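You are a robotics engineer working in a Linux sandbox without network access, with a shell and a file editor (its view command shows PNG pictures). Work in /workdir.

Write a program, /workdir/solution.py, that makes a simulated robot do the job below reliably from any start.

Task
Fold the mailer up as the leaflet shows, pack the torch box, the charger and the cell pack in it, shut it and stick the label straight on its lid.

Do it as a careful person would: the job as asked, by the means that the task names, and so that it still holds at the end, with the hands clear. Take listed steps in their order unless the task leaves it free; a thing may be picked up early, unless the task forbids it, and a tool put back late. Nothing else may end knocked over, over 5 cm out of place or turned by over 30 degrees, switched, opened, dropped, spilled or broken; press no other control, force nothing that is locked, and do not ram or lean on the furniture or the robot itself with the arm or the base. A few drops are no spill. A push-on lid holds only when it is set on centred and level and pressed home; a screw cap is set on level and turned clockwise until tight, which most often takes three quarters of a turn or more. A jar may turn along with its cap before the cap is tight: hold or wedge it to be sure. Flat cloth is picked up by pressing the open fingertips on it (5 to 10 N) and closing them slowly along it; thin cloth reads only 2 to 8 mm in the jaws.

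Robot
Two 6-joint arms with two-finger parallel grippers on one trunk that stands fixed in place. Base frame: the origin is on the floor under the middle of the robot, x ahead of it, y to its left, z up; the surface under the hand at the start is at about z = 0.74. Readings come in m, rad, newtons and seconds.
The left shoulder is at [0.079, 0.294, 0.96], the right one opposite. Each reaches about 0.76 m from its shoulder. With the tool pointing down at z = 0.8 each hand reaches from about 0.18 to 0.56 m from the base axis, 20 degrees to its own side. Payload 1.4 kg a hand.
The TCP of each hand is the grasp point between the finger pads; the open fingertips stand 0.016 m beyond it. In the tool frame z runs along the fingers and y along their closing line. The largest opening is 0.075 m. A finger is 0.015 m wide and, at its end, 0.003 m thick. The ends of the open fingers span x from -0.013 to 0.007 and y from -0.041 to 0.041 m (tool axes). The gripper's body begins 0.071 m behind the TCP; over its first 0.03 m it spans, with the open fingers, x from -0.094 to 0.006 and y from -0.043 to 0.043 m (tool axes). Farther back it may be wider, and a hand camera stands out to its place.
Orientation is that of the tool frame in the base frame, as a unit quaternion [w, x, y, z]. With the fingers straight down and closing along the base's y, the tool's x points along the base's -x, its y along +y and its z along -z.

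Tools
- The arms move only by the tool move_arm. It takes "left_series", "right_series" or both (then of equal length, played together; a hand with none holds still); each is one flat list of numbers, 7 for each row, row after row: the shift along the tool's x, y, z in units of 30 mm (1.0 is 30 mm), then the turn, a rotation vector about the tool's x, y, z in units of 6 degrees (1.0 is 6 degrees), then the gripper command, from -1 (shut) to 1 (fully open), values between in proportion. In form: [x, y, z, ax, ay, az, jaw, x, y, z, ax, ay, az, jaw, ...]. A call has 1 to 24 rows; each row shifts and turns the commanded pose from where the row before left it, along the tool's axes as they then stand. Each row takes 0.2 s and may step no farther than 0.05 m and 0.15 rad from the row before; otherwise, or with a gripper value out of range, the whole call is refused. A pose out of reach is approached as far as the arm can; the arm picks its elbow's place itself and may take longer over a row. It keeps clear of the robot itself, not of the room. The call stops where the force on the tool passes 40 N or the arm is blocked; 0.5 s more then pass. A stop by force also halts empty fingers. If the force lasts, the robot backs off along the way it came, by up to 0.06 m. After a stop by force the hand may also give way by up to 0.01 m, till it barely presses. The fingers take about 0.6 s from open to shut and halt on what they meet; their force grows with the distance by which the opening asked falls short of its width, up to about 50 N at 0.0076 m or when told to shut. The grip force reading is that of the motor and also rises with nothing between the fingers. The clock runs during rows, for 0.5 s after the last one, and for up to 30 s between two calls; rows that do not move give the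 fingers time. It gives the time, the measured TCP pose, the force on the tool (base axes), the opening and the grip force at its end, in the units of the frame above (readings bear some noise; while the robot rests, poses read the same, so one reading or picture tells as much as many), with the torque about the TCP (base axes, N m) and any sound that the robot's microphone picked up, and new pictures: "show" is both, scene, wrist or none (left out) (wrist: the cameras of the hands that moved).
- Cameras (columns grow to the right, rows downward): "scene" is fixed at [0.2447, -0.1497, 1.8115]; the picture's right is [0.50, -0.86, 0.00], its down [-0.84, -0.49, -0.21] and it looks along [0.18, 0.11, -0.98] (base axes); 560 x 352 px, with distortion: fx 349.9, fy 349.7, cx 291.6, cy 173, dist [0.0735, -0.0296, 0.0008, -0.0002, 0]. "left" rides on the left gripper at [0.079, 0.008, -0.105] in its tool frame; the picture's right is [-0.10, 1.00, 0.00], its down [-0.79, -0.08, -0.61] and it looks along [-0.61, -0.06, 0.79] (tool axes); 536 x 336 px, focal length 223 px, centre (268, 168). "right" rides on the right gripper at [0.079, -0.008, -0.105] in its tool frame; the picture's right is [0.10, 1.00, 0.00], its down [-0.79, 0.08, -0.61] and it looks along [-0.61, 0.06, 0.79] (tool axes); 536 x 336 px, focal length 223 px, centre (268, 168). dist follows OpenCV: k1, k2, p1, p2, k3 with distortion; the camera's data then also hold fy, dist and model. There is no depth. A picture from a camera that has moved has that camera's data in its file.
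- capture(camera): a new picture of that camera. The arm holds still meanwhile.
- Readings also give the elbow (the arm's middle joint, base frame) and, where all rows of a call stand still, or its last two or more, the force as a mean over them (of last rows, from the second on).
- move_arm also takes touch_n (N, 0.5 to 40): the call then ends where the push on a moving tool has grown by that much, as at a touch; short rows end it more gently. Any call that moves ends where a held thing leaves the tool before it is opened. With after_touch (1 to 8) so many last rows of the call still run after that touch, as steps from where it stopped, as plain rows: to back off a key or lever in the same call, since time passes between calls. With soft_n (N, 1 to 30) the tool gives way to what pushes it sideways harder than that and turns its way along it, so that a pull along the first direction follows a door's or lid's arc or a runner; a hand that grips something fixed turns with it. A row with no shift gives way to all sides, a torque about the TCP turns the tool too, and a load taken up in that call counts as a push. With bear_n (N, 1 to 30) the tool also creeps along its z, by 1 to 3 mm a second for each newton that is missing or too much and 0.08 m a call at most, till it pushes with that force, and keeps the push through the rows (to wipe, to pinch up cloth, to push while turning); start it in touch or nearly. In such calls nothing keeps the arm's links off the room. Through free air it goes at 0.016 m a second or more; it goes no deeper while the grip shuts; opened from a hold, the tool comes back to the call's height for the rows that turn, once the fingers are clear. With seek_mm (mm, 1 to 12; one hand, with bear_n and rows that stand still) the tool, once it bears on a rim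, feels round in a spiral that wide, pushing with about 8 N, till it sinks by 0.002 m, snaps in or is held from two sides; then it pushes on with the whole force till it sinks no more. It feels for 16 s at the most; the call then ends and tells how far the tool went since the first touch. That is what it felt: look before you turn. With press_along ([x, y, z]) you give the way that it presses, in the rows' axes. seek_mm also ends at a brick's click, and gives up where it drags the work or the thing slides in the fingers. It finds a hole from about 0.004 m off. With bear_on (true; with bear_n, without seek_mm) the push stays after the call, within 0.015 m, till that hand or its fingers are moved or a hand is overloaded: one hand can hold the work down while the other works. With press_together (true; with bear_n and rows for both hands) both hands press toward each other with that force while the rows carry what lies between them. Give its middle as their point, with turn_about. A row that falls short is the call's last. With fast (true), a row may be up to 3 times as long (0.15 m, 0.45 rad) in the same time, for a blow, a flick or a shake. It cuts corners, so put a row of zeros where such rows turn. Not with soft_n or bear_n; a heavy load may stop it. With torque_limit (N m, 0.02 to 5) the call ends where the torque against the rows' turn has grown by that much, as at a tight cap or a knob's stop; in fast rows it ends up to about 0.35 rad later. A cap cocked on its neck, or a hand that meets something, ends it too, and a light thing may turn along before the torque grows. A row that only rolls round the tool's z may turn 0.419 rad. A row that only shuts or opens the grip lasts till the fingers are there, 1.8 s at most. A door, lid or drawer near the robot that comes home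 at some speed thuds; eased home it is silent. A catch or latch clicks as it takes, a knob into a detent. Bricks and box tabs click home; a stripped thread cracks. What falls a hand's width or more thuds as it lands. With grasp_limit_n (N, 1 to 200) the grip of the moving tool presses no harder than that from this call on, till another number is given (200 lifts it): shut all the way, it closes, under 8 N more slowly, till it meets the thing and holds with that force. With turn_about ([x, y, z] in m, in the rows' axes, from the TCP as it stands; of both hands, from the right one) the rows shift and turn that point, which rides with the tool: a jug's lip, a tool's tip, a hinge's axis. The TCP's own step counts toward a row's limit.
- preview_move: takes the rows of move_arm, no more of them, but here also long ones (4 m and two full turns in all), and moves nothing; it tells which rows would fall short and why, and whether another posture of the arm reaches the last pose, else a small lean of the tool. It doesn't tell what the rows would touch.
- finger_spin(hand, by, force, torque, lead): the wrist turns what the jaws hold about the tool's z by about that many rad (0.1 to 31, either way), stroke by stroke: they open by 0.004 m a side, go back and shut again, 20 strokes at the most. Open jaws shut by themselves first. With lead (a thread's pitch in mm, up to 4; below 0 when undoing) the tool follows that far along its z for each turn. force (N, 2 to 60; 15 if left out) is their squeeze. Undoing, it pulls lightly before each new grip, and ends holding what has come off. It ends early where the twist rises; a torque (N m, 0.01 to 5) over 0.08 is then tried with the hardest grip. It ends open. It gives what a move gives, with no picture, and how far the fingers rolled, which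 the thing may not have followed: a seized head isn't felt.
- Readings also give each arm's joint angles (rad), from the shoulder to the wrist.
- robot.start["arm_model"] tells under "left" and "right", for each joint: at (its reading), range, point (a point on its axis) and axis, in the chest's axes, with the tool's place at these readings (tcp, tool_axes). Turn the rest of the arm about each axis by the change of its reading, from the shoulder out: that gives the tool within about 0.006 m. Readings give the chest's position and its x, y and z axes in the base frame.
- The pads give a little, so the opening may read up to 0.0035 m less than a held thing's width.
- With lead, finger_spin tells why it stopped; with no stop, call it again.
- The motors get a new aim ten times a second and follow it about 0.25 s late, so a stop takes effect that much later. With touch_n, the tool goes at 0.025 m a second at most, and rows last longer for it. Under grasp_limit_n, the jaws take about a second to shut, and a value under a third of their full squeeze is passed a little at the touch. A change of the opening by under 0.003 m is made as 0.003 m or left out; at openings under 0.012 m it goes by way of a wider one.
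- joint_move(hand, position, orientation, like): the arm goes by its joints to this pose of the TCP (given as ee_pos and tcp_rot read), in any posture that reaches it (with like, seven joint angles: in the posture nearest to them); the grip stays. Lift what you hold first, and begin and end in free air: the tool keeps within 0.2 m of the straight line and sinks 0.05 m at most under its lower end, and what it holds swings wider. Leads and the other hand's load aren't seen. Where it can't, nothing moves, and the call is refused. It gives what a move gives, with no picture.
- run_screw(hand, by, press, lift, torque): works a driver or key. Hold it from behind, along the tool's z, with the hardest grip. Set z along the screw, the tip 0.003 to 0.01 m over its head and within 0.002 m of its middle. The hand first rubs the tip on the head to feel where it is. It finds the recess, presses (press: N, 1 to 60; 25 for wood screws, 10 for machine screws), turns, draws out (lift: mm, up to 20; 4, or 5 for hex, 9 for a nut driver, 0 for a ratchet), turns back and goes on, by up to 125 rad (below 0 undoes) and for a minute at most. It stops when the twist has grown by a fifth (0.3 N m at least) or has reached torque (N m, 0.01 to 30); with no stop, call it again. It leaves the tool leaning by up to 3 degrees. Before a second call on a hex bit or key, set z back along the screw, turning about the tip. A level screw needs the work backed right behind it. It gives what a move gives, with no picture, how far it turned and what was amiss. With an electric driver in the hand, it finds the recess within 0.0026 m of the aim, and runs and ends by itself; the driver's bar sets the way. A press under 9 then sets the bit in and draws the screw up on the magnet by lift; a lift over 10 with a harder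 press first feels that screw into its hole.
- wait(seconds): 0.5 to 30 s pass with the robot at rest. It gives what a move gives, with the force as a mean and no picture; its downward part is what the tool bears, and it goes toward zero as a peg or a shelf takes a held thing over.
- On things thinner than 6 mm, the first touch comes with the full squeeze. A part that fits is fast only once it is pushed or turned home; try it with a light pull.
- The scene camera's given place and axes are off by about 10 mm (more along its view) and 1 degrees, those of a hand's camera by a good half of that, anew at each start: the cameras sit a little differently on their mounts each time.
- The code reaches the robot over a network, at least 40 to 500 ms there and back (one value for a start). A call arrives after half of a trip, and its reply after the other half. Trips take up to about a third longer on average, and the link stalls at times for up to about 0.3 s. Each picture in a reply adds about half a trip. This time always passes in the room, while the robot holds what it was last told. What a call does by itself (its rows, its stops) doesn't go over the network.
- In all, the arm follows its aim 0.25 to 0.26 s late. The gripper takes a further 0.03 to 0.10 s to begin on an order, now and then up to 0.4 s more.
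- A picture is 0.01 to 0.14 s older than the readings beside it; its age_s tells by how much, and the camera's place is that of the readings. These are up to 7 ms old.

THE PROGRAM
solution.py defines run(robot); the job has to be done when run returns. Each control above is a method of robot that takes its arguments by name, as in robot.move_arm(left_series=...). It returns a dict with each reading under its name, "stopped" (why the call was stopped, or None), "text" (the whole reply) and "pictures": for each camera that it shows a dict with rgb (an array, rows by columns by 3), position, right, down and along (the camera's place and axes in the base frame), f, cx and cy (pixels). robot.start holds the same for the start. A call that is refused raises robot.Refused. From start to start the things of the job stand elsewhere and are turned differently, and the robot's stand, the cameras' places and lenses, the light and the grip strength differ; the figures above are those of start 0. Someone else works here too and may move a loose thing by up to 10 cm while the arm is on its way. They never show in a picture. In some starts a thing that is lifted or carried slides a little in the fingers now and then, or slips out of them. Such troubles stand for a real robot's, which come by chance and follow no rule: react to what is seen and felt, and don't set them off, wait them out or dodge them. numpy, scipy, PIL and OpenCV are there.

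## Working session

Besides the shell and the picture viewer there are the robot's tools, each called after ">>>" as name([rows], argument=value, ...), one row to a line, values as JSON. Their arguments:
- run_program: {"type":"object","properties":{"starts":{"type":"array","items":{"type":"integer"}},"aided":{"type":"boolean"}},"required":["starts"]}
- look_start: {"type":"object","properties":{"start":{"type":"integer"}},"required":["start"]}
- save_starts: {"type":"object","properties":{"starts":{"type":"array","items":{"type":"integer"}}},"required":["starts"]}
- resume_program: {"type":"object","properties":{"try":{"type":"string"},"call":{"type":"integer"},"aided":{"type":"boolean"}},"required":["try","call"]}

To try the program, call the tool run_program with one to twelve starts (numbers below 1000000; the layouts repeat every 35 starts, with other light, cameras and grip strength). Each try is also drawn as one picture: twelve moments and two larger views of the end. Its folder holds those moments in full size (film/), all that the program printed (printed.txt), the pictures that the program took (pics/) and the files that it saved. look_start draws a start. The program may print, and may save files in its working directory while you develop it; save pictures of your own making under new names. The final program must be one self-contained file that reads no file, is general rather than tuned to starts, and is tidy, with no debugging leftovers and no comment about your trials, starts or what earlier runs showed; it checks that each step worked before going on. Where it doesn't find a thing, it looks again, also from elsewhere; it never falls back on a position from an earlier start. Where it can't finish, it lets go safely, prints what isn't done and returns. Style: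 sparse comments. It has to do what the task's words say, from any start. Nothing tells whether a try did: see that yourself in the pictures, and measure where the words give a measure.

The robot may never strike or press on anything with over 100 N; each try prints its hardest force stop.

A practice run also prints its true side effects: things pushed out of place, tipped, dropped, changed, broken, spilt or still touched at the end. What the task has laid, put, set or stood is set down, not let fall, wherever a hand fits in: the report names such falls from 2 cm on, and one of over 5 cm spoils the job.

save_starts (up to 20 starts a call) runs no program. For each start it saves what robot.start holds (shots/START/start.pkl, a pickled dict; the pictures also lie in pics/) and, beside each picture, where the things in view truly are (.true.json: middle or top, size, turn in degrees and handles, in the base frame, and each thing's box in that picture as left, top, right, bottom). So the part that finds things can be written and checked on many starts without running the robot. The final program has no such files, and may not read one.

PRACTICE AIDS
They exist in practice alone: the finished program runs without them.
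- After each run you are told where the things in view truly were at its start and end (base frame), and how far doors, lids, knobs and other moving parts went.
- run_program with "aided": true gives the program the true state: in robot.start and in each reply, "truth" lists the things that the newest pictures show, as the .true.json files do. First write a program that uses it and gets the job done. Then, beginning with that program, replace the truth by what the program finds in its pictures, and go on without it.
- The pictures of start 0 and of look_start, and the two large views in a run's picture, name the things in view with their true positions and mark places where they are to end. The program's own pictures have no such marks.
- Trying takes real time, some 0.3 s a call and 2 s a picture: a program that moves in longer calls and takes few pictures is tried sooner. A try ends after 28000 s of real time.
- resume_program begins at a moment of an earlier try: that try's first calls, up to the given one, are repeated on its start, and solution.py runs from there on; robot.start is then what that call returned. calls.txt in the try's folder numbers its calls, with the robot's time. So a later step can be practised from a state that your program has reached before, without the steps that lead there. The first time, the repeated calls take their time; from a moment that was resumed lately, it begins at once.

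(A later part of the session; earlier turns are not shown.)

```bash
cd /workdir && sed -n 250,500p job.py; cat xl.py
```

```text
        g = self.g
        at = lambda v, z, lean, force=0: forcing(hand, self.at(hand, -95, v, z, (90, lean, 0)), -EZ * force, PALM)
        clicks = g.clicks
        self.go(hand, (at(30, 22, 50), 0), step=0.006, rest=4, grasp_limit_n=10, show='wrist'); log(g, hand, self.M, 'lean %.4f' % g.width(hand))
        for _ in range(4):
            if g.width(hand) < 0.0105:
                break
            self.go(hand, (at(30, 22, 50), 0), rest=6, grasp_limit_n=25, show='wrist'); log(g, hand, self.M, 'pinch %.4f' % g.width(hand))
        for force in (8, 18, 26, 30, 33, 36):
            self.go(hand, (at(30, 14, 50, force), 0), step=0.01, rest=5, grasp_limit_n=10, show='wrist'); log(g, hand, self.M, 'palm %d' % force)
            if g.clicks > clicks + 1 or g.last['stopped']:
                break
        T = at(30, 20, 50)
        self.go(hand, [T, (T, 0.04), T, frame(EZ * 0.07) @ T], step=0.02, show='both'); log(g, hand, self.M, 'off')
        return g.clicks > clicks

    def hold_side(self, hand, z=25):
        """Takes a locked side wall by its faces."""
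        g = self.g
        at = lambda z: self.at(hand, -95, -8, z, (90, 32, 0))
        g.travel(jaw=0.04, **{hand: at(95)})
        self.go(hand, at(z), step=0.02)
        self.go(hand, (at(z), 0), rest=6, grasp_limit_n=30); log(g, hand, self.M, 'hold %.4f' % g.width(hand))
        self.grip = hand, inv(self.M) @ g.pose(hand)

    def carry(self, goal):
        """Slides the held mailer to `goal`."""
        hand, T = self.grip
        self.go(hand, [frame(EZ * 0.002) @ blend(self.M, goal, s) @ T for s in (0.25, 0.5, 0.75, 1)], step=0.02)
        self.settle(hand, goal @ T)
        self.follow()

    def riding(self, hand, panel, G, **angles):
        """The pose G, given for the upright lid, carried along with `panel`."""
        return self.M @ fold({'B': 87, **angles})[panel] @ inv(fold({'B': 90})[panel]) @ inv(self.M) @ G

    def fold_wings(self):
        g, L, R = self.g, 'left', 'right'

        def pose(hand, wing, lid, rise=0):
            name = 'w' + hand[0].upper()
            return self.riding(hand, name, self.at(hand, -124, 61.5, 146, (0, 30, 0)), lid=lid, **{name: wing}) @ frame(-EZ * rise)
        both = lambda *way, jaw=0: {h: [(pose(h, *w), jaw) for w in way] for h in HANDS}
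        lid = self.angle['lid']
        g.travel(jaw=0.05, **{h: pose(h, 5, lid, 0.06) for h in HANDS})
        g.move(**both((5, lid), jaw=0.05), step=0.02, show='both'); log(g, 'left', self.M, 'around')
        g.move(**both((5, lid)), rest=6, grasp_limit_n=25); log(g, 'left', self.M, 'grip %.4f %.4f' % (g.width('left'), g.width('right')))
        g.move(**both(*[(w, 7) for w in (20, 40, 60, 80, 94)]), step=0.012, show='both'); log(g, 'left', self.M, 'in')
        g.move(**both((95, 15), (94, 30), (92, 44), (92, 51)), step=0.012, rest=3, show='both'); log(g, 'left', self.M, 'down')
        g.move(**both((91, 40), (90, 28)), step=0.012, show='both'); log(g, 'left', self.M, 'eased')
        self.angle.update(wL=85, wR=85, lid=24)
        leave = lambda h: [(pose(h, 90, 28), 0.014)] * 3 + [pose(h, 88, 28, 0.04), self.M @ frame(-EX * SIDE[h] * 0.06) @ inv(self.M) @ pose(h, 80, 25, 0.04)]
        g.move(**{h: leave(h) for h in HANDS}, step=0.015, show='both'); log(g, L, self.M, 'off')

    def tuck_grasp(self, tuck, lid, rise=0):
        return self.riding('left', 'tuck', self.at('left', 35, 61.5, 214, (0, 18, 0)), lid=lid, tuck=tuck) @ frame(-EZ * rise)

    def take_tuck(self):
        g, L = self.g, 'left'
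        lid = self.angle['lid']
        g.travel(left=self.tuck_grasp(0, lid, 0.07), jaw=0.06)
        self.go(L, self.tuck_grasp(0, lid), step=0.02, show='both'); log(g, L, self.M, 'around')
        self.go(L, (self.tuck_grasp(0, lid), 0), rest=6, grasp_limit_n=25); log(g, L, self.M, 'grip %.4f' % g.width(L))

    def fold_tuck(self):
        g, L = self.g, 'left'
        self.go(L, [self.tuck_grasp(a, 23) for a in (15, 30, 45, 62, 45, 30)], step=0.012, show='both'); log(g, L, self.M, 'turned')
        self.go(L, [(self.tuck_grasp(30, 23), 0.03)] * 2 + [self.tuck_grasp(30, 23, 0.055)], step=0.02, show='both'); log(g, L, self.M, 'off')

    def shut_lid(self):
        g, L = self.g, 'left'

        def astride(lid, depth, jaw, behind=0, tilt=0, force=0, along=0):
            p = apply(fold({'B': 90, 'lid': lid})['lid'], vec(5, 244 - depth, -behind) / 1000) * 1000
            return self.at(L, *p, (0, 57, lid - tilt), max(jaw, 6) / 2, (0, along * 0.3, -force - along)), jaw / 1000

        def crease(tuck, force, behind, r=40, tilt=22):
            jaw = (r * np.sin(rad(tuck)) + behind + 3) / np.cos(rad(tilt))
            return astride(22, jaw * np.sin(rad(tilt)) - r * np.cos(rad(tuck)), jaw, behind, tilt, along=force)

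        def vee(lid, force):
            return astride(lid, 46, 42, 0, 23, force)
        self.look()
        g.travel(left=astride(22, -90, 25, 20, 22)[0], jaw=0.025)
        self.go(L, crease(5, 0, 20), step=0.025, show='both'); log(g, L, self.M, 'above')
        for way in ([(28, 0, 15), (45, 2.5, 13), (60, 4, 12)], [(75, 4.5, 10), (90, 4.5, 8)], [(105, 4.5, 6, 42), (118, 4, 4, 44)]):
            self.go(L, [crease(*a) for a in way], step=0.006, show='both'); log(g, L, self.M, way[-1][0])
        self.go(L, [vee(22, 2)], step=0.003, rest=2, show='both'); log(g, L, self.M, 'vee %.4f' % g.width(L))
        if ang(g, 'tuck') < 110: return
        self.go(L, [vee(23, 12), vee(27, 15)], step=0.012, show='both'); log(g, L, self.M, 'loaded')
        self.go(L, [vee(33, 14), vee(42, 10)], step=0.012, show='both'); log(g, L, self.M, 'through')
        if ang(g, 'lid') < 30: return
        self.go(L, [vee(54, 4), vee(68, 5)], step=0.01, show='both'); log(g, L, self.M, 'entered')
        self.go(L, [astride(71, 48, w, 0, tilt, 6) for w, tilt in ((49, 38), (53, 50), (60, 60), (72, 66))], step=0.006, show='both'); log(g, L, self.M, 'tilted')
        self.go(L, [astride(90, 48, 72, 0, 85, 6), astride(90, 48, 72, 0, 85, 16)], step=0.008, rest=3, show='both'); log(g, L, self.M, 'pressed')
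        self.go(L, [astride(90, 48, 72, 10, 85), astride(90, 48, 72, 70, 85)], step=0.015, show='both'); log(g, L, self.M, 'off')

    def item(self, name):
        t = truth(self.g.last)
        for c in ('scene', 'left', 'right'):
            if name not in t: t = truth(self.g.robot.capture(camera=c))
        return frame([*t[name]['centre'][:2], .74], rot(EZ * rad(t[name]['yaw'])))

    def grasp_for(self, hand, P, leans, sides=(0,)):
        """The best way to take an item at P across its width: margin, and the tool's frame on the item."""
        options = []
        for back in (90, -90):
            for lean, side in [(a, b) for a in leans for b in sides]:
                R = ori(back, lean, side)
                G = frame(vec(0, 0, 0.005) - R @ TIP + R[:, 0] * [1, 1, 0] * 0.004, R)
                room = min(min(ik(hand, T)[1], 5 * trunk_gap(T)) for T in (P @ G, frame(EZ * 0.08) @ P @ G))
                options.append((min(room, 0.3) - 1e-3 * leans.index(lean) - 0.01 * abs(side), G))
        return max(options, key=lambda o: o[0])

    def pick(self, hand, name, P, G):
        g, size = self.g, SIZE[name]
        self.things.pop(name, None); self.held = name
        g.travel(jaw=size[0] + 0.028, **{hand: frame(EZ * 0.06) @ P @ G})
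        self.go(hand, frame(EZ * 0.03) @ P @ G, step=0.02)
        self.settle(hand, frame(EZ * 0.03) @ P @ G, tries=1)
        self.go(hand, frame(-EZ * 0.04) @ g.cmd[hand], step=0.007, rest=1)
        table = apply(g.pose(hand), TIP)[2]
        self.go(hand, frame(EZ * 0.004) @ g.pose(hand), step=0.007)
        self.go(hand, (g.cmd[hand], 0), rest=6, grasp_limit_n=12)
        print(name, 'table %.4f' % table, 'tip', apply(inv(P) @ g.pose(hand), TIP), 'w %.4f' % g.width(hand))
        held = inv(frame([*P[:2, 3], table], P[:3, :3])) @ g.pose(hand)
        held = about(apply(held, TIP), EY * np.arcsin(held[2, 1]) * np.sign(held[0, 1])) @ held
        self.load[hand] = placed(inv(held), vec(*[[0, y * (size[1] - size[0]) / 2, size[2] / 2, size[0] / 2] for y in (-1, 0, 1)]))
        self.go(hand, frame(EZ * 0.05) @ g.cmd[hand], step=0.02, show='both')
        return held

    def put(self, hand, name, P, held, height, shove=0):
        g = self.g
        T = P @ held
        start = frame(self.M[:3, 0] * shove) @ T
        g.travel(**{hand: frame(EZ * height) @ start})
        self.settle(hand, frame(EZ * height) @ start, tries=1)
        self.go(hand, frame(EZ * (0.012 - height)) @ g.cmd[hand], step=0.015)
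        if shove:
            self.go(hand, frame(-self.M[:3, 0] * shove) @ g.cmd[hand], step=0.008)
        self.go(hand, frame(-EZ * 0.018) @ g.cmd[hand], step=0.005, rest=1)
        print('put', apply(inv(P) @ g.pose(hand), TIP), apply(held, TIP), g.force(hand))
        self.go(hand, (frame(EZ * 0.003) @ g.cmd[hand], SIZE[name][0] + 0.008), rest=3)
        self.load[hand], self.held = np.zeros((0, 4)), None
        self.go(hand, frame(EZ * height) @ g.cmd[hand], step=0.02, show='both')

    def pack(self, hand, name, u, shove=0):
        g = self.g
        P = self.item(name)
        room, G = self.grasp_for(hand, P, (35, 30, 40))
        if room < 0.1:
            room, G = self.grasp_for(hand, P, (10, 0, 20, -10, 30), (0, 6, -6, 12, -12))
            held = self.pick(hand, name, P, G)
            P = frame([0.39, 0.31 if hand == 'left' else -0.2, 0.74], rot(EZ * rad(-90 + 10 * SIDE[hand])))
            P = max((P, P @ frame(0 * EZ, rot(EZ * np.pi))), key=lambda Q: ik(hand, Q @ held)[1])
            self.put(hand, name, P, held, 0.05)
            P = self.item(name)
            room, G = self.grasp_for(hand, P, (35, 30, 40))
        held = self.pick(hand, name, P, G)
        self.look()
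        self.put(hand, name, self.M @ frame([u / 1000, 0.002, 0.003], rot(EZ * np.pi * (G[1, 0] > 0))), held, 0.08, shove / 1000)
        g.travel(**{hand: aside(hand)}, show='scene'); self.look()
        print(name, 'at', apply(inv(self.M), self.item(name)[:3, 3]), angles(g.last))

    def label_grip(self, P, bend, pitch, lean, jaw=0, back=0):
        """The pose whose lower finger lies under the near left corner of a label at P, turned up by `bend`."""
        b, p, R = rad(bend), rad(pitch), ori(180, lean, pitch - 90)
        tip = vec(-30, -16 - 31.7 * np.cos(b), 31.7 * np.sin(b)) + (13 - back) * vec(0, np.cos(p), -np.sin(p)) + jaw / 2 * vec(0, np.sin(p), np.cos(p))
        return P @ frame(tip / 1000 - R @ TIP, R), jaw / 1000

    def say(self, P, tag):
        g, R = self, 'right'
        t = truth(g.last).get('label', {})
        print(tag, np.round(apply(inv(P) @ g.pose(R), TIP) * 1000), 'c', np.round(apply(inv(P) @ g.cmd[R], TIP) * 1000), 'F', np.round(P[:3, :3].T @ g.force(R)), '%.4f' % g.width(R), [t.get(k) for k in ('centre', 'yaw', 'tilt', 'foot_top_z')], angles(g.last).split('|')[-1])
        return t

    def take_label(self):
        g, R = self.g, 'right'
        P = self.things['feeder'] @ frame([0, -0.0235, 0.075])

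        def ease(pitch, lean, top):
            way = [(-25, pitch, 45, 20), (-25, pitch, 45), (pitch, pitch, 0), (top, top, 0), (top, top, 0, 50)]
            return min(0.04, *(reach(R, self.label_grip(P, b, p, lean, *a)[0]) for b, p, *a in way)) - 1e-4 * (abs(lean - 10) + abs(pitch - 35) + 4 * (88 - top))
        pitch, lean, top = max(((p, a, t) for p in (25, 35, 45, 55, 65, 72) for a in range(-10, 35, 10) for t in (88, 80, 72)), key=lambda o: ease(*o))
        print('label', pitch, lean, top, ease(pitch, lean, top))
        at = lambda *a: self.label_grip(P, a[0], a[1], lean, *a[2:])
        jaw = 18 + 13 * np.tan(rad(pitch)) + 12 / np.cos(rad(pitch))
        jaw = min(jaw, 75)
        g.travel(left=aside('left'), right=at(-14, pitch, jaw, 30)[0], jaw=jaw / 1000)
        self.settle(R, at(-14, pitch, jaw, 30)[0])
        off = g.cmd[R] @ inv(at(-14, pitch, jaw, 30)[0])
        shifted = lambda *way: [(off @ T, w) for T, w in (at(*a) for a in way)]
        self.go(R, shifted((-14, pitch, jaw)), step=0.01, rest=1, show='wrist'); self.say(P, 'around')
        self.go(R, shifted(*[(b, pitch, jaw) for b in np.linspace(0, pitch, 4)]), step=0.005, rest=1, show='wrist'); self.say(P, 'lifted')
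        self.go(R, shifted(*[(pitch, pitch, w) for w in np.linspace(jaw, 0, 7)]), step=0.005, rest=3, grasp_limit_n=40, show='wrist'); self.say(P, 'grip')
        for p, force in [(p, f) for p in (60, 72, 80, 88) for f in (3, 6) if pitch <= p <= top]:
            T = off @ at(p, p)[0]
            self.go(R, forcing(R, T, vec(*(P[:3, :3] @ vec(0, -np.cos(rad(p)), np.sin(rad(p))))) * force, TIP), step=0.008, rest=2, show='wrist')
            if self.say(P, (p, force)).get('tilt', 99) > 8:
                break
        else:
            raise Stuck('label')
        self.go(R, frame(EZ * 0.04) @ g.pose(R), step=0.008, show='wrist'); self.say(P, 'up')
        self.go(R, frame(EZ * 0.03) @ g.cmd[R], step=0.008, show='both'); self.say(P, 'free')
        self.label_lean = lean

    def lay_label(self):
        g, L, R = self.g, 'left', 'right'
        P = self.M @ frame([0.02, 0.002, 0.0645])
        lean = self.label_lean
        self.load[R] = placed(inv(self.label_grip(P, 0, 0, lean)[0]) @ P, vec(*[[u, v, 0, 0.008] for u in (-0.045, 0, 0.045) for v in (-0.045, 0, 0.045)]))

        def slope(a, rise=0, pitch=22):
            far = about(apply(P, [0, 0.0475, 0]), -P[:3, 0] * rad(a))
            return frame(EZ * rise / 1000) @ far @ self.label_grip(P, pitch - a, pitch - a, lean)[0]
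        g.travel(left=self.at(L, -120, -40, 200, (0, 30, 0)), jaw=0)
        g.travel(right=slope(22, 40), show='both'); self.say(P, 'above')
        self.settle(R, slope(22, 40))
        off = g.cmd[R] @ inv(slope(22, 40))
        self.go(R, off @ slope(22, 15), step=0.01, show='both'); self.say(P, 'near')
        self.go(R, off @ slope(22, 0), step=0.004, show='wrist'); self.say(P, 'touch')
        self.go(R, [off @ slope(a) for a in (15, 8, 2)], step=0.004, rest=2, show='both'); self.say(P, 'laid')
        self.load[R] = np.zeros((0, 4))
        press = lambda u, v, z, f=0: forcing(L, self.at(L, 20 + u, 2 + v, z, (90, 5, -28)), -EZ * f, TIP)
        g.travel(left=press(-25, 28, 100))
        self.go(L, [press(-25, 28, 75), press(-25, 28, 64), press(-25, 28, 64, 10)], step=0.008, rest=2, show='both'); self.say(P, 'held')
        T = off @ slope(2)
        up = frame(EZ * 0.006)
        self.go(R, (up @ T, 0.014), rest=3, show='wrist'); self.say(P, 'open')
        self.go(R, frame(-P[:3, 1] * 0.04) @ up @ T, step=0.005, show='wrist'); self.say(P, 'out')
        self.go(R, frame(-P[:3, 1] * 0.05 + EZ * 0.04) @ up @ T, step=0.01, show='wrist'); self.say(P, 'away')
        self.go(L, [press(-25, 28, 64), press(-25, 28, 80)], step=0.01, show='both'); self.say(P, 'free')
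        g.travel(right=aside(R))
        for u, v in ((0, 32), (32, 32), (32, 0), (0, 0), (-32, 0), (-32, -32), (0, -32), (32, -32)):
            self.go(L, [press(u, v, 80), press(u, v, 64), press(u, v, 64, 10), press(u, v, 64, 10), press(u, v, 64), press(u, v, 80)], step=0.012)
        g.travel(left=aside(L), show='both'); self.say(P, 'end')


TIP = vec(0.003, 0, 0.016)
np.set_printoptions(precision=4,suppress=True,linewidth=170)
def aim(az,tilt,roll=0): return rot(EZ*rad(az))@rot(-EY*rad(tilt))@DOWN@rot(EZ*rad(roll))
def tipat(p,R,tip=TIP): return frame(np.array(p)-R@tip,R)
def truth(r): return {t['name']:t for t in (r['truth']['things'] if isinstance(r['truth'],dict) else r['truth'])}
SHORT={'left inner wall':'Li','left wall top':'Lt','left outer wall':'Lo','right inner wall':'Ri','right wall top':'Rt','right outer wall':'Ro','front wall':'F','back wall':'B','lid':'lid','tuck flap':'tuck','left front ear':'eLF','right front ear':'eRF','left back ear':'eLB','right back ear':'eRB','left lid wing':'wL','right lid wing':'wR'}
def angles(r):
    t=truth(r); s=' '.join(f"{v}={t['mailer '+k]['now']:.0f}" for k,v in SHORT.items() if 'mailer '+k in t and abs(t['mailer '+k]['now'])>.5)
    if 'mailer' in t: s+=' |%.0f %.0f %.0f y%.0f t%.0f'%(*(np.array(t['mailer']['centre'])*1000),t['mailer']['yaw'],t['mailer']['tilt'])
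    return s
def trueM(r):
    t=truth(r)['mailer']; return frame([*t['centre'][:2],.74],rot(EZ*rad(t['yaw'])))
def log(g,h,M,tag=''):
    T=g.pose(h); print(tag,h[0],'%.0f %.0f %.1f'%tuple(apply(inv(M)@T,TIP)*1000),'c %.0f %.0f %.0f'%tuple(apply(inv(M)@g.cmd[h],TIP)*1000),'F %.0f %.0f %.0f'%tuple(M[:3,:3].T@g.force(h)),angles(g.last) if 'truth' in g.last else '')

def ori(back, lean_back=0, lean_side=0):
    """Fingers down, slanted side toward azimuth `back` (deg, mailer frame: 0=+u, 90=+v); leaning away from it by lean_back; tip swung to the left of it by lean_side."""
    return rot(EZ*rad(back))@rot(EX*rad(lean_side))@rot(-EY*rad(lean_back))@DOWN
def mk(M):
    def at(u,v,z,R,tip=TIP): return M@tipat(vec(u,v,z)/1000,R,tip)
    return at
def margins(h,ws):
    return round(min(ik(h,w[0] if isinstance(w,tuple) else w)[1] for w in ws),2)
def slide(g,M,G):
    a=wrap(np.arctan2(G[1,0],G[0,0])-np.arctan2(M[1,0],M[0,0]))
    d=M[:3,:3].T@rot(-EZ*a/2)@EY
    P={h:vec(0,.01,0)+SIDE[h]*.09*d for h in HANDS}
    R={'left':aim(-20,10),'right':aim(20,10)}
    W=lambda Q,z,k=1:{h:tipat(apply(Q,P[h]*k+EZ*z),R[h]) for h in HANDS}
    g.travel(jaw=0,**W(M,.05))
    g.move(**W(M,.012),step=.015); g.move(**W(M,-.008),step=.005)
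    off={h:apply(inv(M)@g.pose(h),TIP)-P[h] for h in HANDS}
    g.move(**{h:[W(blend(M,G,s),-.008,1.05)[h] for s in (.25,.5,.75,1)] for h in HANDS},step=.01,rest=1)
    for i in range(2):
        e={h:(apply(G,P[h]+off[h])-apply(g.pose(h),TIP))*[1,1,0] for h in HANDS}
        g.move(**{h:frame(e[h])@g.cmd[h] for h in HANDS},step=.005,rest=1)
    g.move(**{h:frame(EZ*.003)@g.pose(h) for h in HANDS},step=.01)
    g.move(**W(G,.1),show='both')
_play=Rig.play
def play(self,paths,show=None,*a,**o):
    r=_play(self,paths,show,*a,**o)
    t=[l for l in r['text'].split('\n') if any(k in l for k in ('stopped','reach','sound','heard'))]
    if t: print('   !',' / '.join(t)[:230].replace('out of reach, approached as far as the arm can',''))
    return r
Rig.play=play
def tipz(g,h,M,tp=TIP): return apply(inv(M)@g.pose(h),tp)[2]*1000
def mkf(M):
    at=mk(M)
    def fat(h,u,v,z,R,F,tip=TIP): return forcing(h,at(u,v,z,R,tip),M[:3,:3]@vec(*F),tip)
    return at,fat
LONG={v:k for k,v in SHORT.items()}
def ang(g,k):
    t=truth(g.last)
    if 'mailer '+LONG[k] not in t:
        for c in ('scene','left','right'):
            t=truth(g.robot.capture(camera=c))
            if 'mailer '+LONG[k] in t: break
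    return t.get('mailer '+LONG[k],{'now':np.nan})['now']
import pickle
CMDS=[]; RESUME=None
_play2=Rig.play
def play2(self,*a,**o):
    r=_play2(self,*a,**o)
    CMDS.append((r['time'],{h:self.cmd[h].tolist() for h in HANDS},dict(self.jaw)))
    if r['time']: pickle.dump(CMDS,open('cmds.pkl','wb'))
    return r
Rig.play=play2
_init=Rig.__init__
def init(self,robot):
    _init(self,robot)
    if RESUME and robot.start['time']: self.cmd={h:np.array(RESUME[0][h]) for h in HANDS}; self.jaw=dict(RESUME[1])
Rig.__init__=init
```

```bash
cd /workdir; ls runs/099 runs/099/* | head -60; ls shots | wc -l
```

```text
35ls: cannot access 'runs/099': No such file or directory
ls: cannot access 'runs/099/*': No such file or directory
```

View /workdir/start0/pics/000_scene.png

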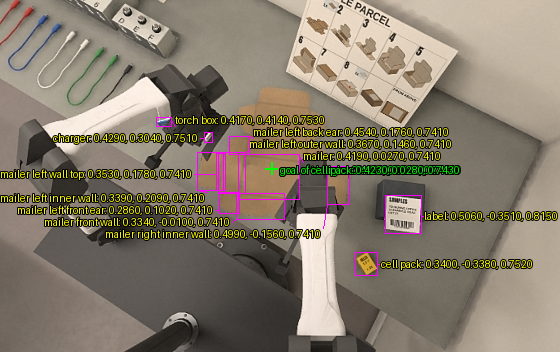

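```bash
cd /workdir && ls runs | tail -20; ls runs/099* | head -40; cat stats.py; python stats.py | head -60
```

```text
088_start1
089_start1
090_start1
091_start1
092_start1
093_start1
094_start10
095_start9
096_start1
097_start1
097_start16
097_start22
097_start9
098_start1
098_start18
098_start26
099_start1
099_start21
099_start31
099_start6
runs/099_start1:
calls.txt
ck_cal.pkl
ck_end.pkl
film
film.png
log.txt
looks.pkl
pics
printed.txt
solution.py

runs/099_start21:
calls.txt
ck_cal.pkl
ck_end.pkl
film
film.png
log.txt
looks.pkl
pics
printed.txt
solution.py

runs/099_start31:
calls.txt
ck_cal.pkl
ck_end.pkl
film
film.png
log.txt
looks.pkl
pics
printed.txt
solution.py

runs/099_start6:
calls.txt
ck_cal.pkl
ck_end.pkl
import json,pickle,numpy as np
for i in range(35):
    T={}
    for c in ('scene','left','right'):
        for t in json.load(open(f'shots/{i}/pics/000_{c}.true.json'))['things']: T[t['name']]=t
    d=pickle.load(open(f'shots/{i}/start.pkl','rb'))
    s=f'{i:2d} '
    for n in ('mailer','torch box','charger','cell pack','label'):
        t=T.get(n)
        s+= f"| {t['centre'][0]:.3f} {t['centre'][1]:6.3f} {t['centre'][2]:.3f} {t['yaw']:5.0f}" if t else '| none'+' '*20
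    print(s, T['mailer']['size'],T['mailer inside']['size'])
    if i in (0,1,2,3): print([ (n,T[n]['size']) for n in ('torch box','charger','cell pack','label') if n in T])
allT={}
for i in range(35):
    for c in ('scene','left','right'):
        for t in json.load(open(f'shots/{i}/pics/000_{c}.true.json'))['things']: allT.setdefault(t['name'],[]).append((i,t))
for k,v in allT.items(): print(k,len(v),set(tuple(t.get('size',[])) for _,t in v))
for i in range(35):
    d=pickle.load(open(f'shots/{i}/start.pkl','rb'))
    print(i,d['left_ee_pos'],d['right_ee_pos'],d['pictures']['scene']['position'],d['pictures']['scene']['f'],d['pictures']['left']['f'],d['pictures']['right']['f'],d['chest position'])
 0 | 0.419  0.027 0.741   -66| 0.417  0.414 0.753  -135| 0.429  0.304 0.751    -2| 0.340 -0.338 0.752   -29| 0.506 -0.351 0.815   -66 [0.196, 0.123, 0.003] [0.152, 0.096]
[('torch box', [0.04, 0.072, 0.026]), ('charger', [0.032, 0.08, 0.022]), ('cell pack', [0.036, 0.052, 0.024]), ('label', [0.095, 0.095, 0.0])]
 1 | 0.411  0.055 0.741   -83| 0.312  0.351 0.753   141| 0.607  0.314 0.751   164| 0.317 -0.252 0.752   -79| 0.479 -0.366 0.815   -77 [0.196, 0.123, 0.003] [0.152, 0.096]
[('torch box', [0.04, 0.072, 0.026]), ('charger', [0.032, 0.08, 0.022]), ('cell pack', [0.036, 0.052, 0.024]), ('label', [0.095, 0.095, 0.0])]
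 2 | 0.336  0.163 0.741  -119| 0.293  0.424 0.753    32| 0.584  0.303 0.751  -155| 0.312 -0.197 0.752   -94| 0.456 -0.188 0.815  -117 [0.196, 0.123, 0.003] [0.152, 0.096]
[('torch box', [0.04, 0.072, 0.026]), ('charger', [0.032, 0.08, 0.022]), ('cell pack', [0.036, 0.052, 0.024]), ('label', [0.095, 0.095, 0.0])]
 3 | 0.362  0.150 0.741   -92| 0.518  0.392 0.753  -113| 0.264  0.378 0.751    -3| 0.292 -0.135 0.752   -99| 0.488 -0.214 0.815   -67 [0.196, 0.123, 0.003] [0.152, 0.096]
[('torch box', [0.04, 0.072, 0.026]), ('charger', [0.032, 0.08, 0.022]), ('cell pack', [0.036, 0.052, 0.024]), ('label', [0.095, 0.095, 0.0])]
 4 | 0.496  0.150 0.741   121| 0.302  0.296 0.753   -10| 0.577  0.391 0.751   -52| 0.285 -0.137 0.752    34| 0.506 -0.225 0.815   -78 [0.196, 0.123, 0.003] [0.152, 0.096]
 5 | 0.380  0.109 0.741   -73| 0.342  0.415 0.753   -30| 0.345  0.532 0.751    94| 0.269 -0.132 0.752  -117| 0.538 -0.218 0.815   -92 [0.196, 0.123, 0.003] [0.152, 0.096]
 6 | 0.436 -0.074 0.741    82| 0.387  0.301 0.753   -88| 0.542  0.238 0.751    -8| 0.426 -0.411 0.752    -3| 0.532 -0.384 0.815   -57 [0.196, 0.123, 0.003] [0.152, 0.096]
 7 | 0.445  0.086 0.741  -103| 0.595  0.380 0.753  -136| 0.378  0.364 0.751   -20| 0.411 -0.438 0.752   168| 0.649 -0.372 0.815   -94 [0.196, 0.123, 0.003] [0.152, 0.096]
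 8 | 0.306  0.085 0.741   -89| 0.360  0.394 0.753  -136| 0.475  0.293 0.751  -142| 0.406 -0.118 0.752   115| 0.318 -0.386 0.815   -84 [0.196, 0.123, 0.003] [0.152, 0.096]
 9 | 0.335  0.061 0.741   -92| 0.370  0.479 0.753   -96| 0.268  0.321 0.751   -28| 0.323 -0.251 0.752  -175| 0.483 -0.166 0.815  -111 [0.196, 0.123, 0.003] [0.152, 0.096]
10 | 0.285  0.095 0.741   -91| 0.400  0.493 0.753    12| 0.520  0.380 0.751   -40| 0.265 -0.315 0.752   119| 0.544 -0.272 0.815   -62 [0.196, 0.123, 0.003] [0.152, 0.096]
11 | 0.429  0.041 0.741    -9| 0.506  0.418 0.753   -31| 0.261  0.222 0.751   -99| 0.256 -0.198 0.752   -74| 0.375 -0.282 0.815   -53 [0.196, 0.123, 0.003] [0.152, 0.096]
12 | 0.386 -0.015 0.741  -125| 0.362  0.207 0.753   105| 0.484  0.337 0.751    22| 0.343 -0.346 0.752  -154| 0.567 -0.434 0.815   -69 [0.196, 0.123, 0.003] [0.152, 0.096]
13 | 0.369 -0.047 0.741  -113| 0.593  0.089 0.753    47| 0.482  0.303 0.751   114| 0.375 -0.295 0.752  -172| 0.622 -0.339 0.815  -105 [0.196, 0.123, 0.003] [0.152, 0.096]
14 | 0.439  0.128 0.741  -116| 0.403  0.392 0.753   126| 0.535  0.434 0.751   -81| 0.340 -0.338 0.752   174| 0.472 -0.310 0.815   -77 [0.196, 0.123, 0.003] [0.152, 0.096]
15 | 0.263 -0.079 0.741   -82| 0.545  0.182 0.753    -3| 0.263  0.305 0.751   -11| 0.227 -0.404 0.752  -120| 0.446 -0.323 0.815  -117 [0.196, 0.123, 0.003] [0.152, 0.096]
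16 | 0.432 -0.056 0.741   -93| 0.324  0.273 0.753  -104| 0.564  0.192 0.751  -156| 0.305 -0.296 0.752   119| 0.512 -0.317 0.815   -92 [0.196, 0.123, 0.003] [0.152, 0.096]
17 | 0.375  0.008 0.741  -106| 0.353  0.310 0.753    34| 0.646  0.305 0.751  -141| 0.312 -0.443 0.752   -22| 0.475 -0.364 0.815   -88 [0.196, 0.123, 0.003] [0.152, 0.096]
18 | 0.443  0.072 0.741   -90| 0.426  0.403 0.753   162| 0.600  0.338 0.751  -118| 0.365 -0.263 0.752    63| 0.650 -0.271 0.815   -91 [0.196, 0.123, 0.003] [0.152, 0.096]
19 | 0.356  0.036 0.741  -102| 0.516  0.382 0.753  -170| 0.561  0.253 0.751   -41| 0.366 -0.346 0.752   161| 0.600 -0.276 0.815   -64 [0.196, 0.123, 0.003] [0.152, 0.096]
20 | 0.411  0.075 0.741  -109| 0.438  0.394 0.753   127| 0.570  0.343 0.751    39| 0.391 -0.290 0.752   170| 0.633 -0.290 0.815   -75 [0.196, 0.123, 0.003] [0.152, 0.096]
21 | 0.473 -0.128 0.741   -32| 0.411  0.169 0.753   -30| 0.525  0.283 0.751  -117| 0.376 -0.330 0.752    97| 0.557 -0.385 0.815   -63 [0.196, 0.123, 0.003] [0.152, 0.096]
22 | 0.443  0.151 0.741   -86| 0.313  0.396 0.753     9| 0.406  0.528 0.751   101| 0.351 -0.099 0.752   -84| 0.591 -0.223 0.815   -88 [0.196, 0.123, 0.003] [0.152, 0.096]
23 | 0.400  0.000 0.741   -78| 0.366  0.321 0.753    62| 0.657  0.221 0.751    20| 0.410 -0.389 0.752   132| 0.560 -0.304 0.815  -121 [0.196, 0.123, 0.003] [0.152, 0.096]
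24 | 0.369 -0.032 0.741   -81| 0.560  0.340 0.753  -120| 0.346  0.305 0.751   153| 0.392 -0.453 0.752    84| 0.541 -0.419 0.815   -82 [0.196, 0.123, 0.003] [0.152, 0.096]
25 | 0.407 -0.080 0.741  -115| 0.319  0.243 0.753  -158| 0.519  0.248 0.751   146| 0.353 -0.361 0.752   170| 0.462 -0.406 0.815  -101 [0.196, 0.123, 0.003] [0.152, 0.096]
26 | 0.377  0.129 0.741   -98| 0.485  0.444 0.753    34| 0.560  0.304 0.751   133| 0.507 -0.459 0.752   107| 0.482 -0.297 0.815   -98 [0.196, 0.123, 0.003] [0.152, 0.096]
27 | 0.466  0.104 0.741   -80| 0.672  0.360 0.753   -74| 0.380  0.397 0.751  -151| 0.490 -0.269 0.752     3| 0.632 -0.164 0.815   -73 [0.196, 0.123, 0.003] [0.152, 0.096]
28 | 0.341  0.147 0.741   -66| 0.294  0.414 0.753    56| 0.465  0.434 0.751   147| 0.371 -0.276 0.752    17| 0.483 -0.224 0.815   -73 [0.196, 0.123, 0.003] [0.152, 0.096]
29 | 0.450  0.014 0.741    -1| 0.375  0.447 0.753   -31| 0.524  0.383 0.751  -166| 0.271 -0.166 0.752   -99| 0.436 -0.250 0.815   -90 [0.196, 0.123, 0.003] [0.152, 0.096]
30 | 0.409  0.148 0.741   -97| 0.331  0.424 0.753   -79| 0.572  0.350 0.751    95| 0.336 -0.206 0.752   104| 0.587 -0.102 0.815  -101 [0.196, 0.123, 0.003] [0.152, 0.096]
31 | 0.265  0.117 0.741   -83| 0.315  0.471 0.753  -140| 0.402  0.433 0.751   151| 0.234 -0.168 0.752   101| 0.363 -0.217 0.815   -53 [0.196, 0.123, 0.003] [0.152, 0.096]
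32 | 0.530  0.175 0.741   121| 0.393  0.468 0.753   -72| 0.498  0.554 0.751   100| 0.414 -0.220 0.752    -4| 0.556 -0.176 0.815   -56 [0.196, 0.123, 0.003] [0.152, 0.096]
33 | 0.470  0.081 0.741    48| 0.384  0.396 0.753  -162| 0.507  0.382 0.751   -53| 0.460 -0.192 0.752   169| 0.619 -0.222 0.815   -68 [0.196, 0.123, 0.003] [0.152, 0.096]
34 | 0.403  0.088 0.741   -77| 0.482  0.350 0.753   175| 0.337  0.410 0.751   134| 0.340 -0.140 0.752   -23| 0.517 -0.201 0.815  -118 [0.196, 0.123, 0.003] [0.152, 0.096]
mailer 105 {(0.196, 0.123, 0.003)}
torch box 105 {(0.04, 0.072, 0.026)}
mailer inside 105 {(0.152, 0.096)}
charger 105 {(0.032, 0.08, 0.022)}
cell pack 105 {(0.036, 0.052, 0.024)}
label 105 {(0.095, 0.095, 0.0)}
mailer left inner wall 78 {()}
mailer left wall top 87 {()}
mailer left outer wall 93 {()}
mailer right front ear 87 {()}
mailer left front ear 81 {()}
mailer left back ear 63 {()}
mailer front wall 84 {()}
mailer right outer wall 87 {()}
mailer right wall top 78 {()}
mailer right inner wall 72 {()}
mailer right back ear 60 {()}
mailer tuck flap 12 {()}
mailer lid 24 {()}
mailer left lid wing 36 {()}
mailer right lid wing 15 {()}Exception ignored on flushing sys.stdout:
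BrokenPipeError: [Errno 32] Broken pipe
```

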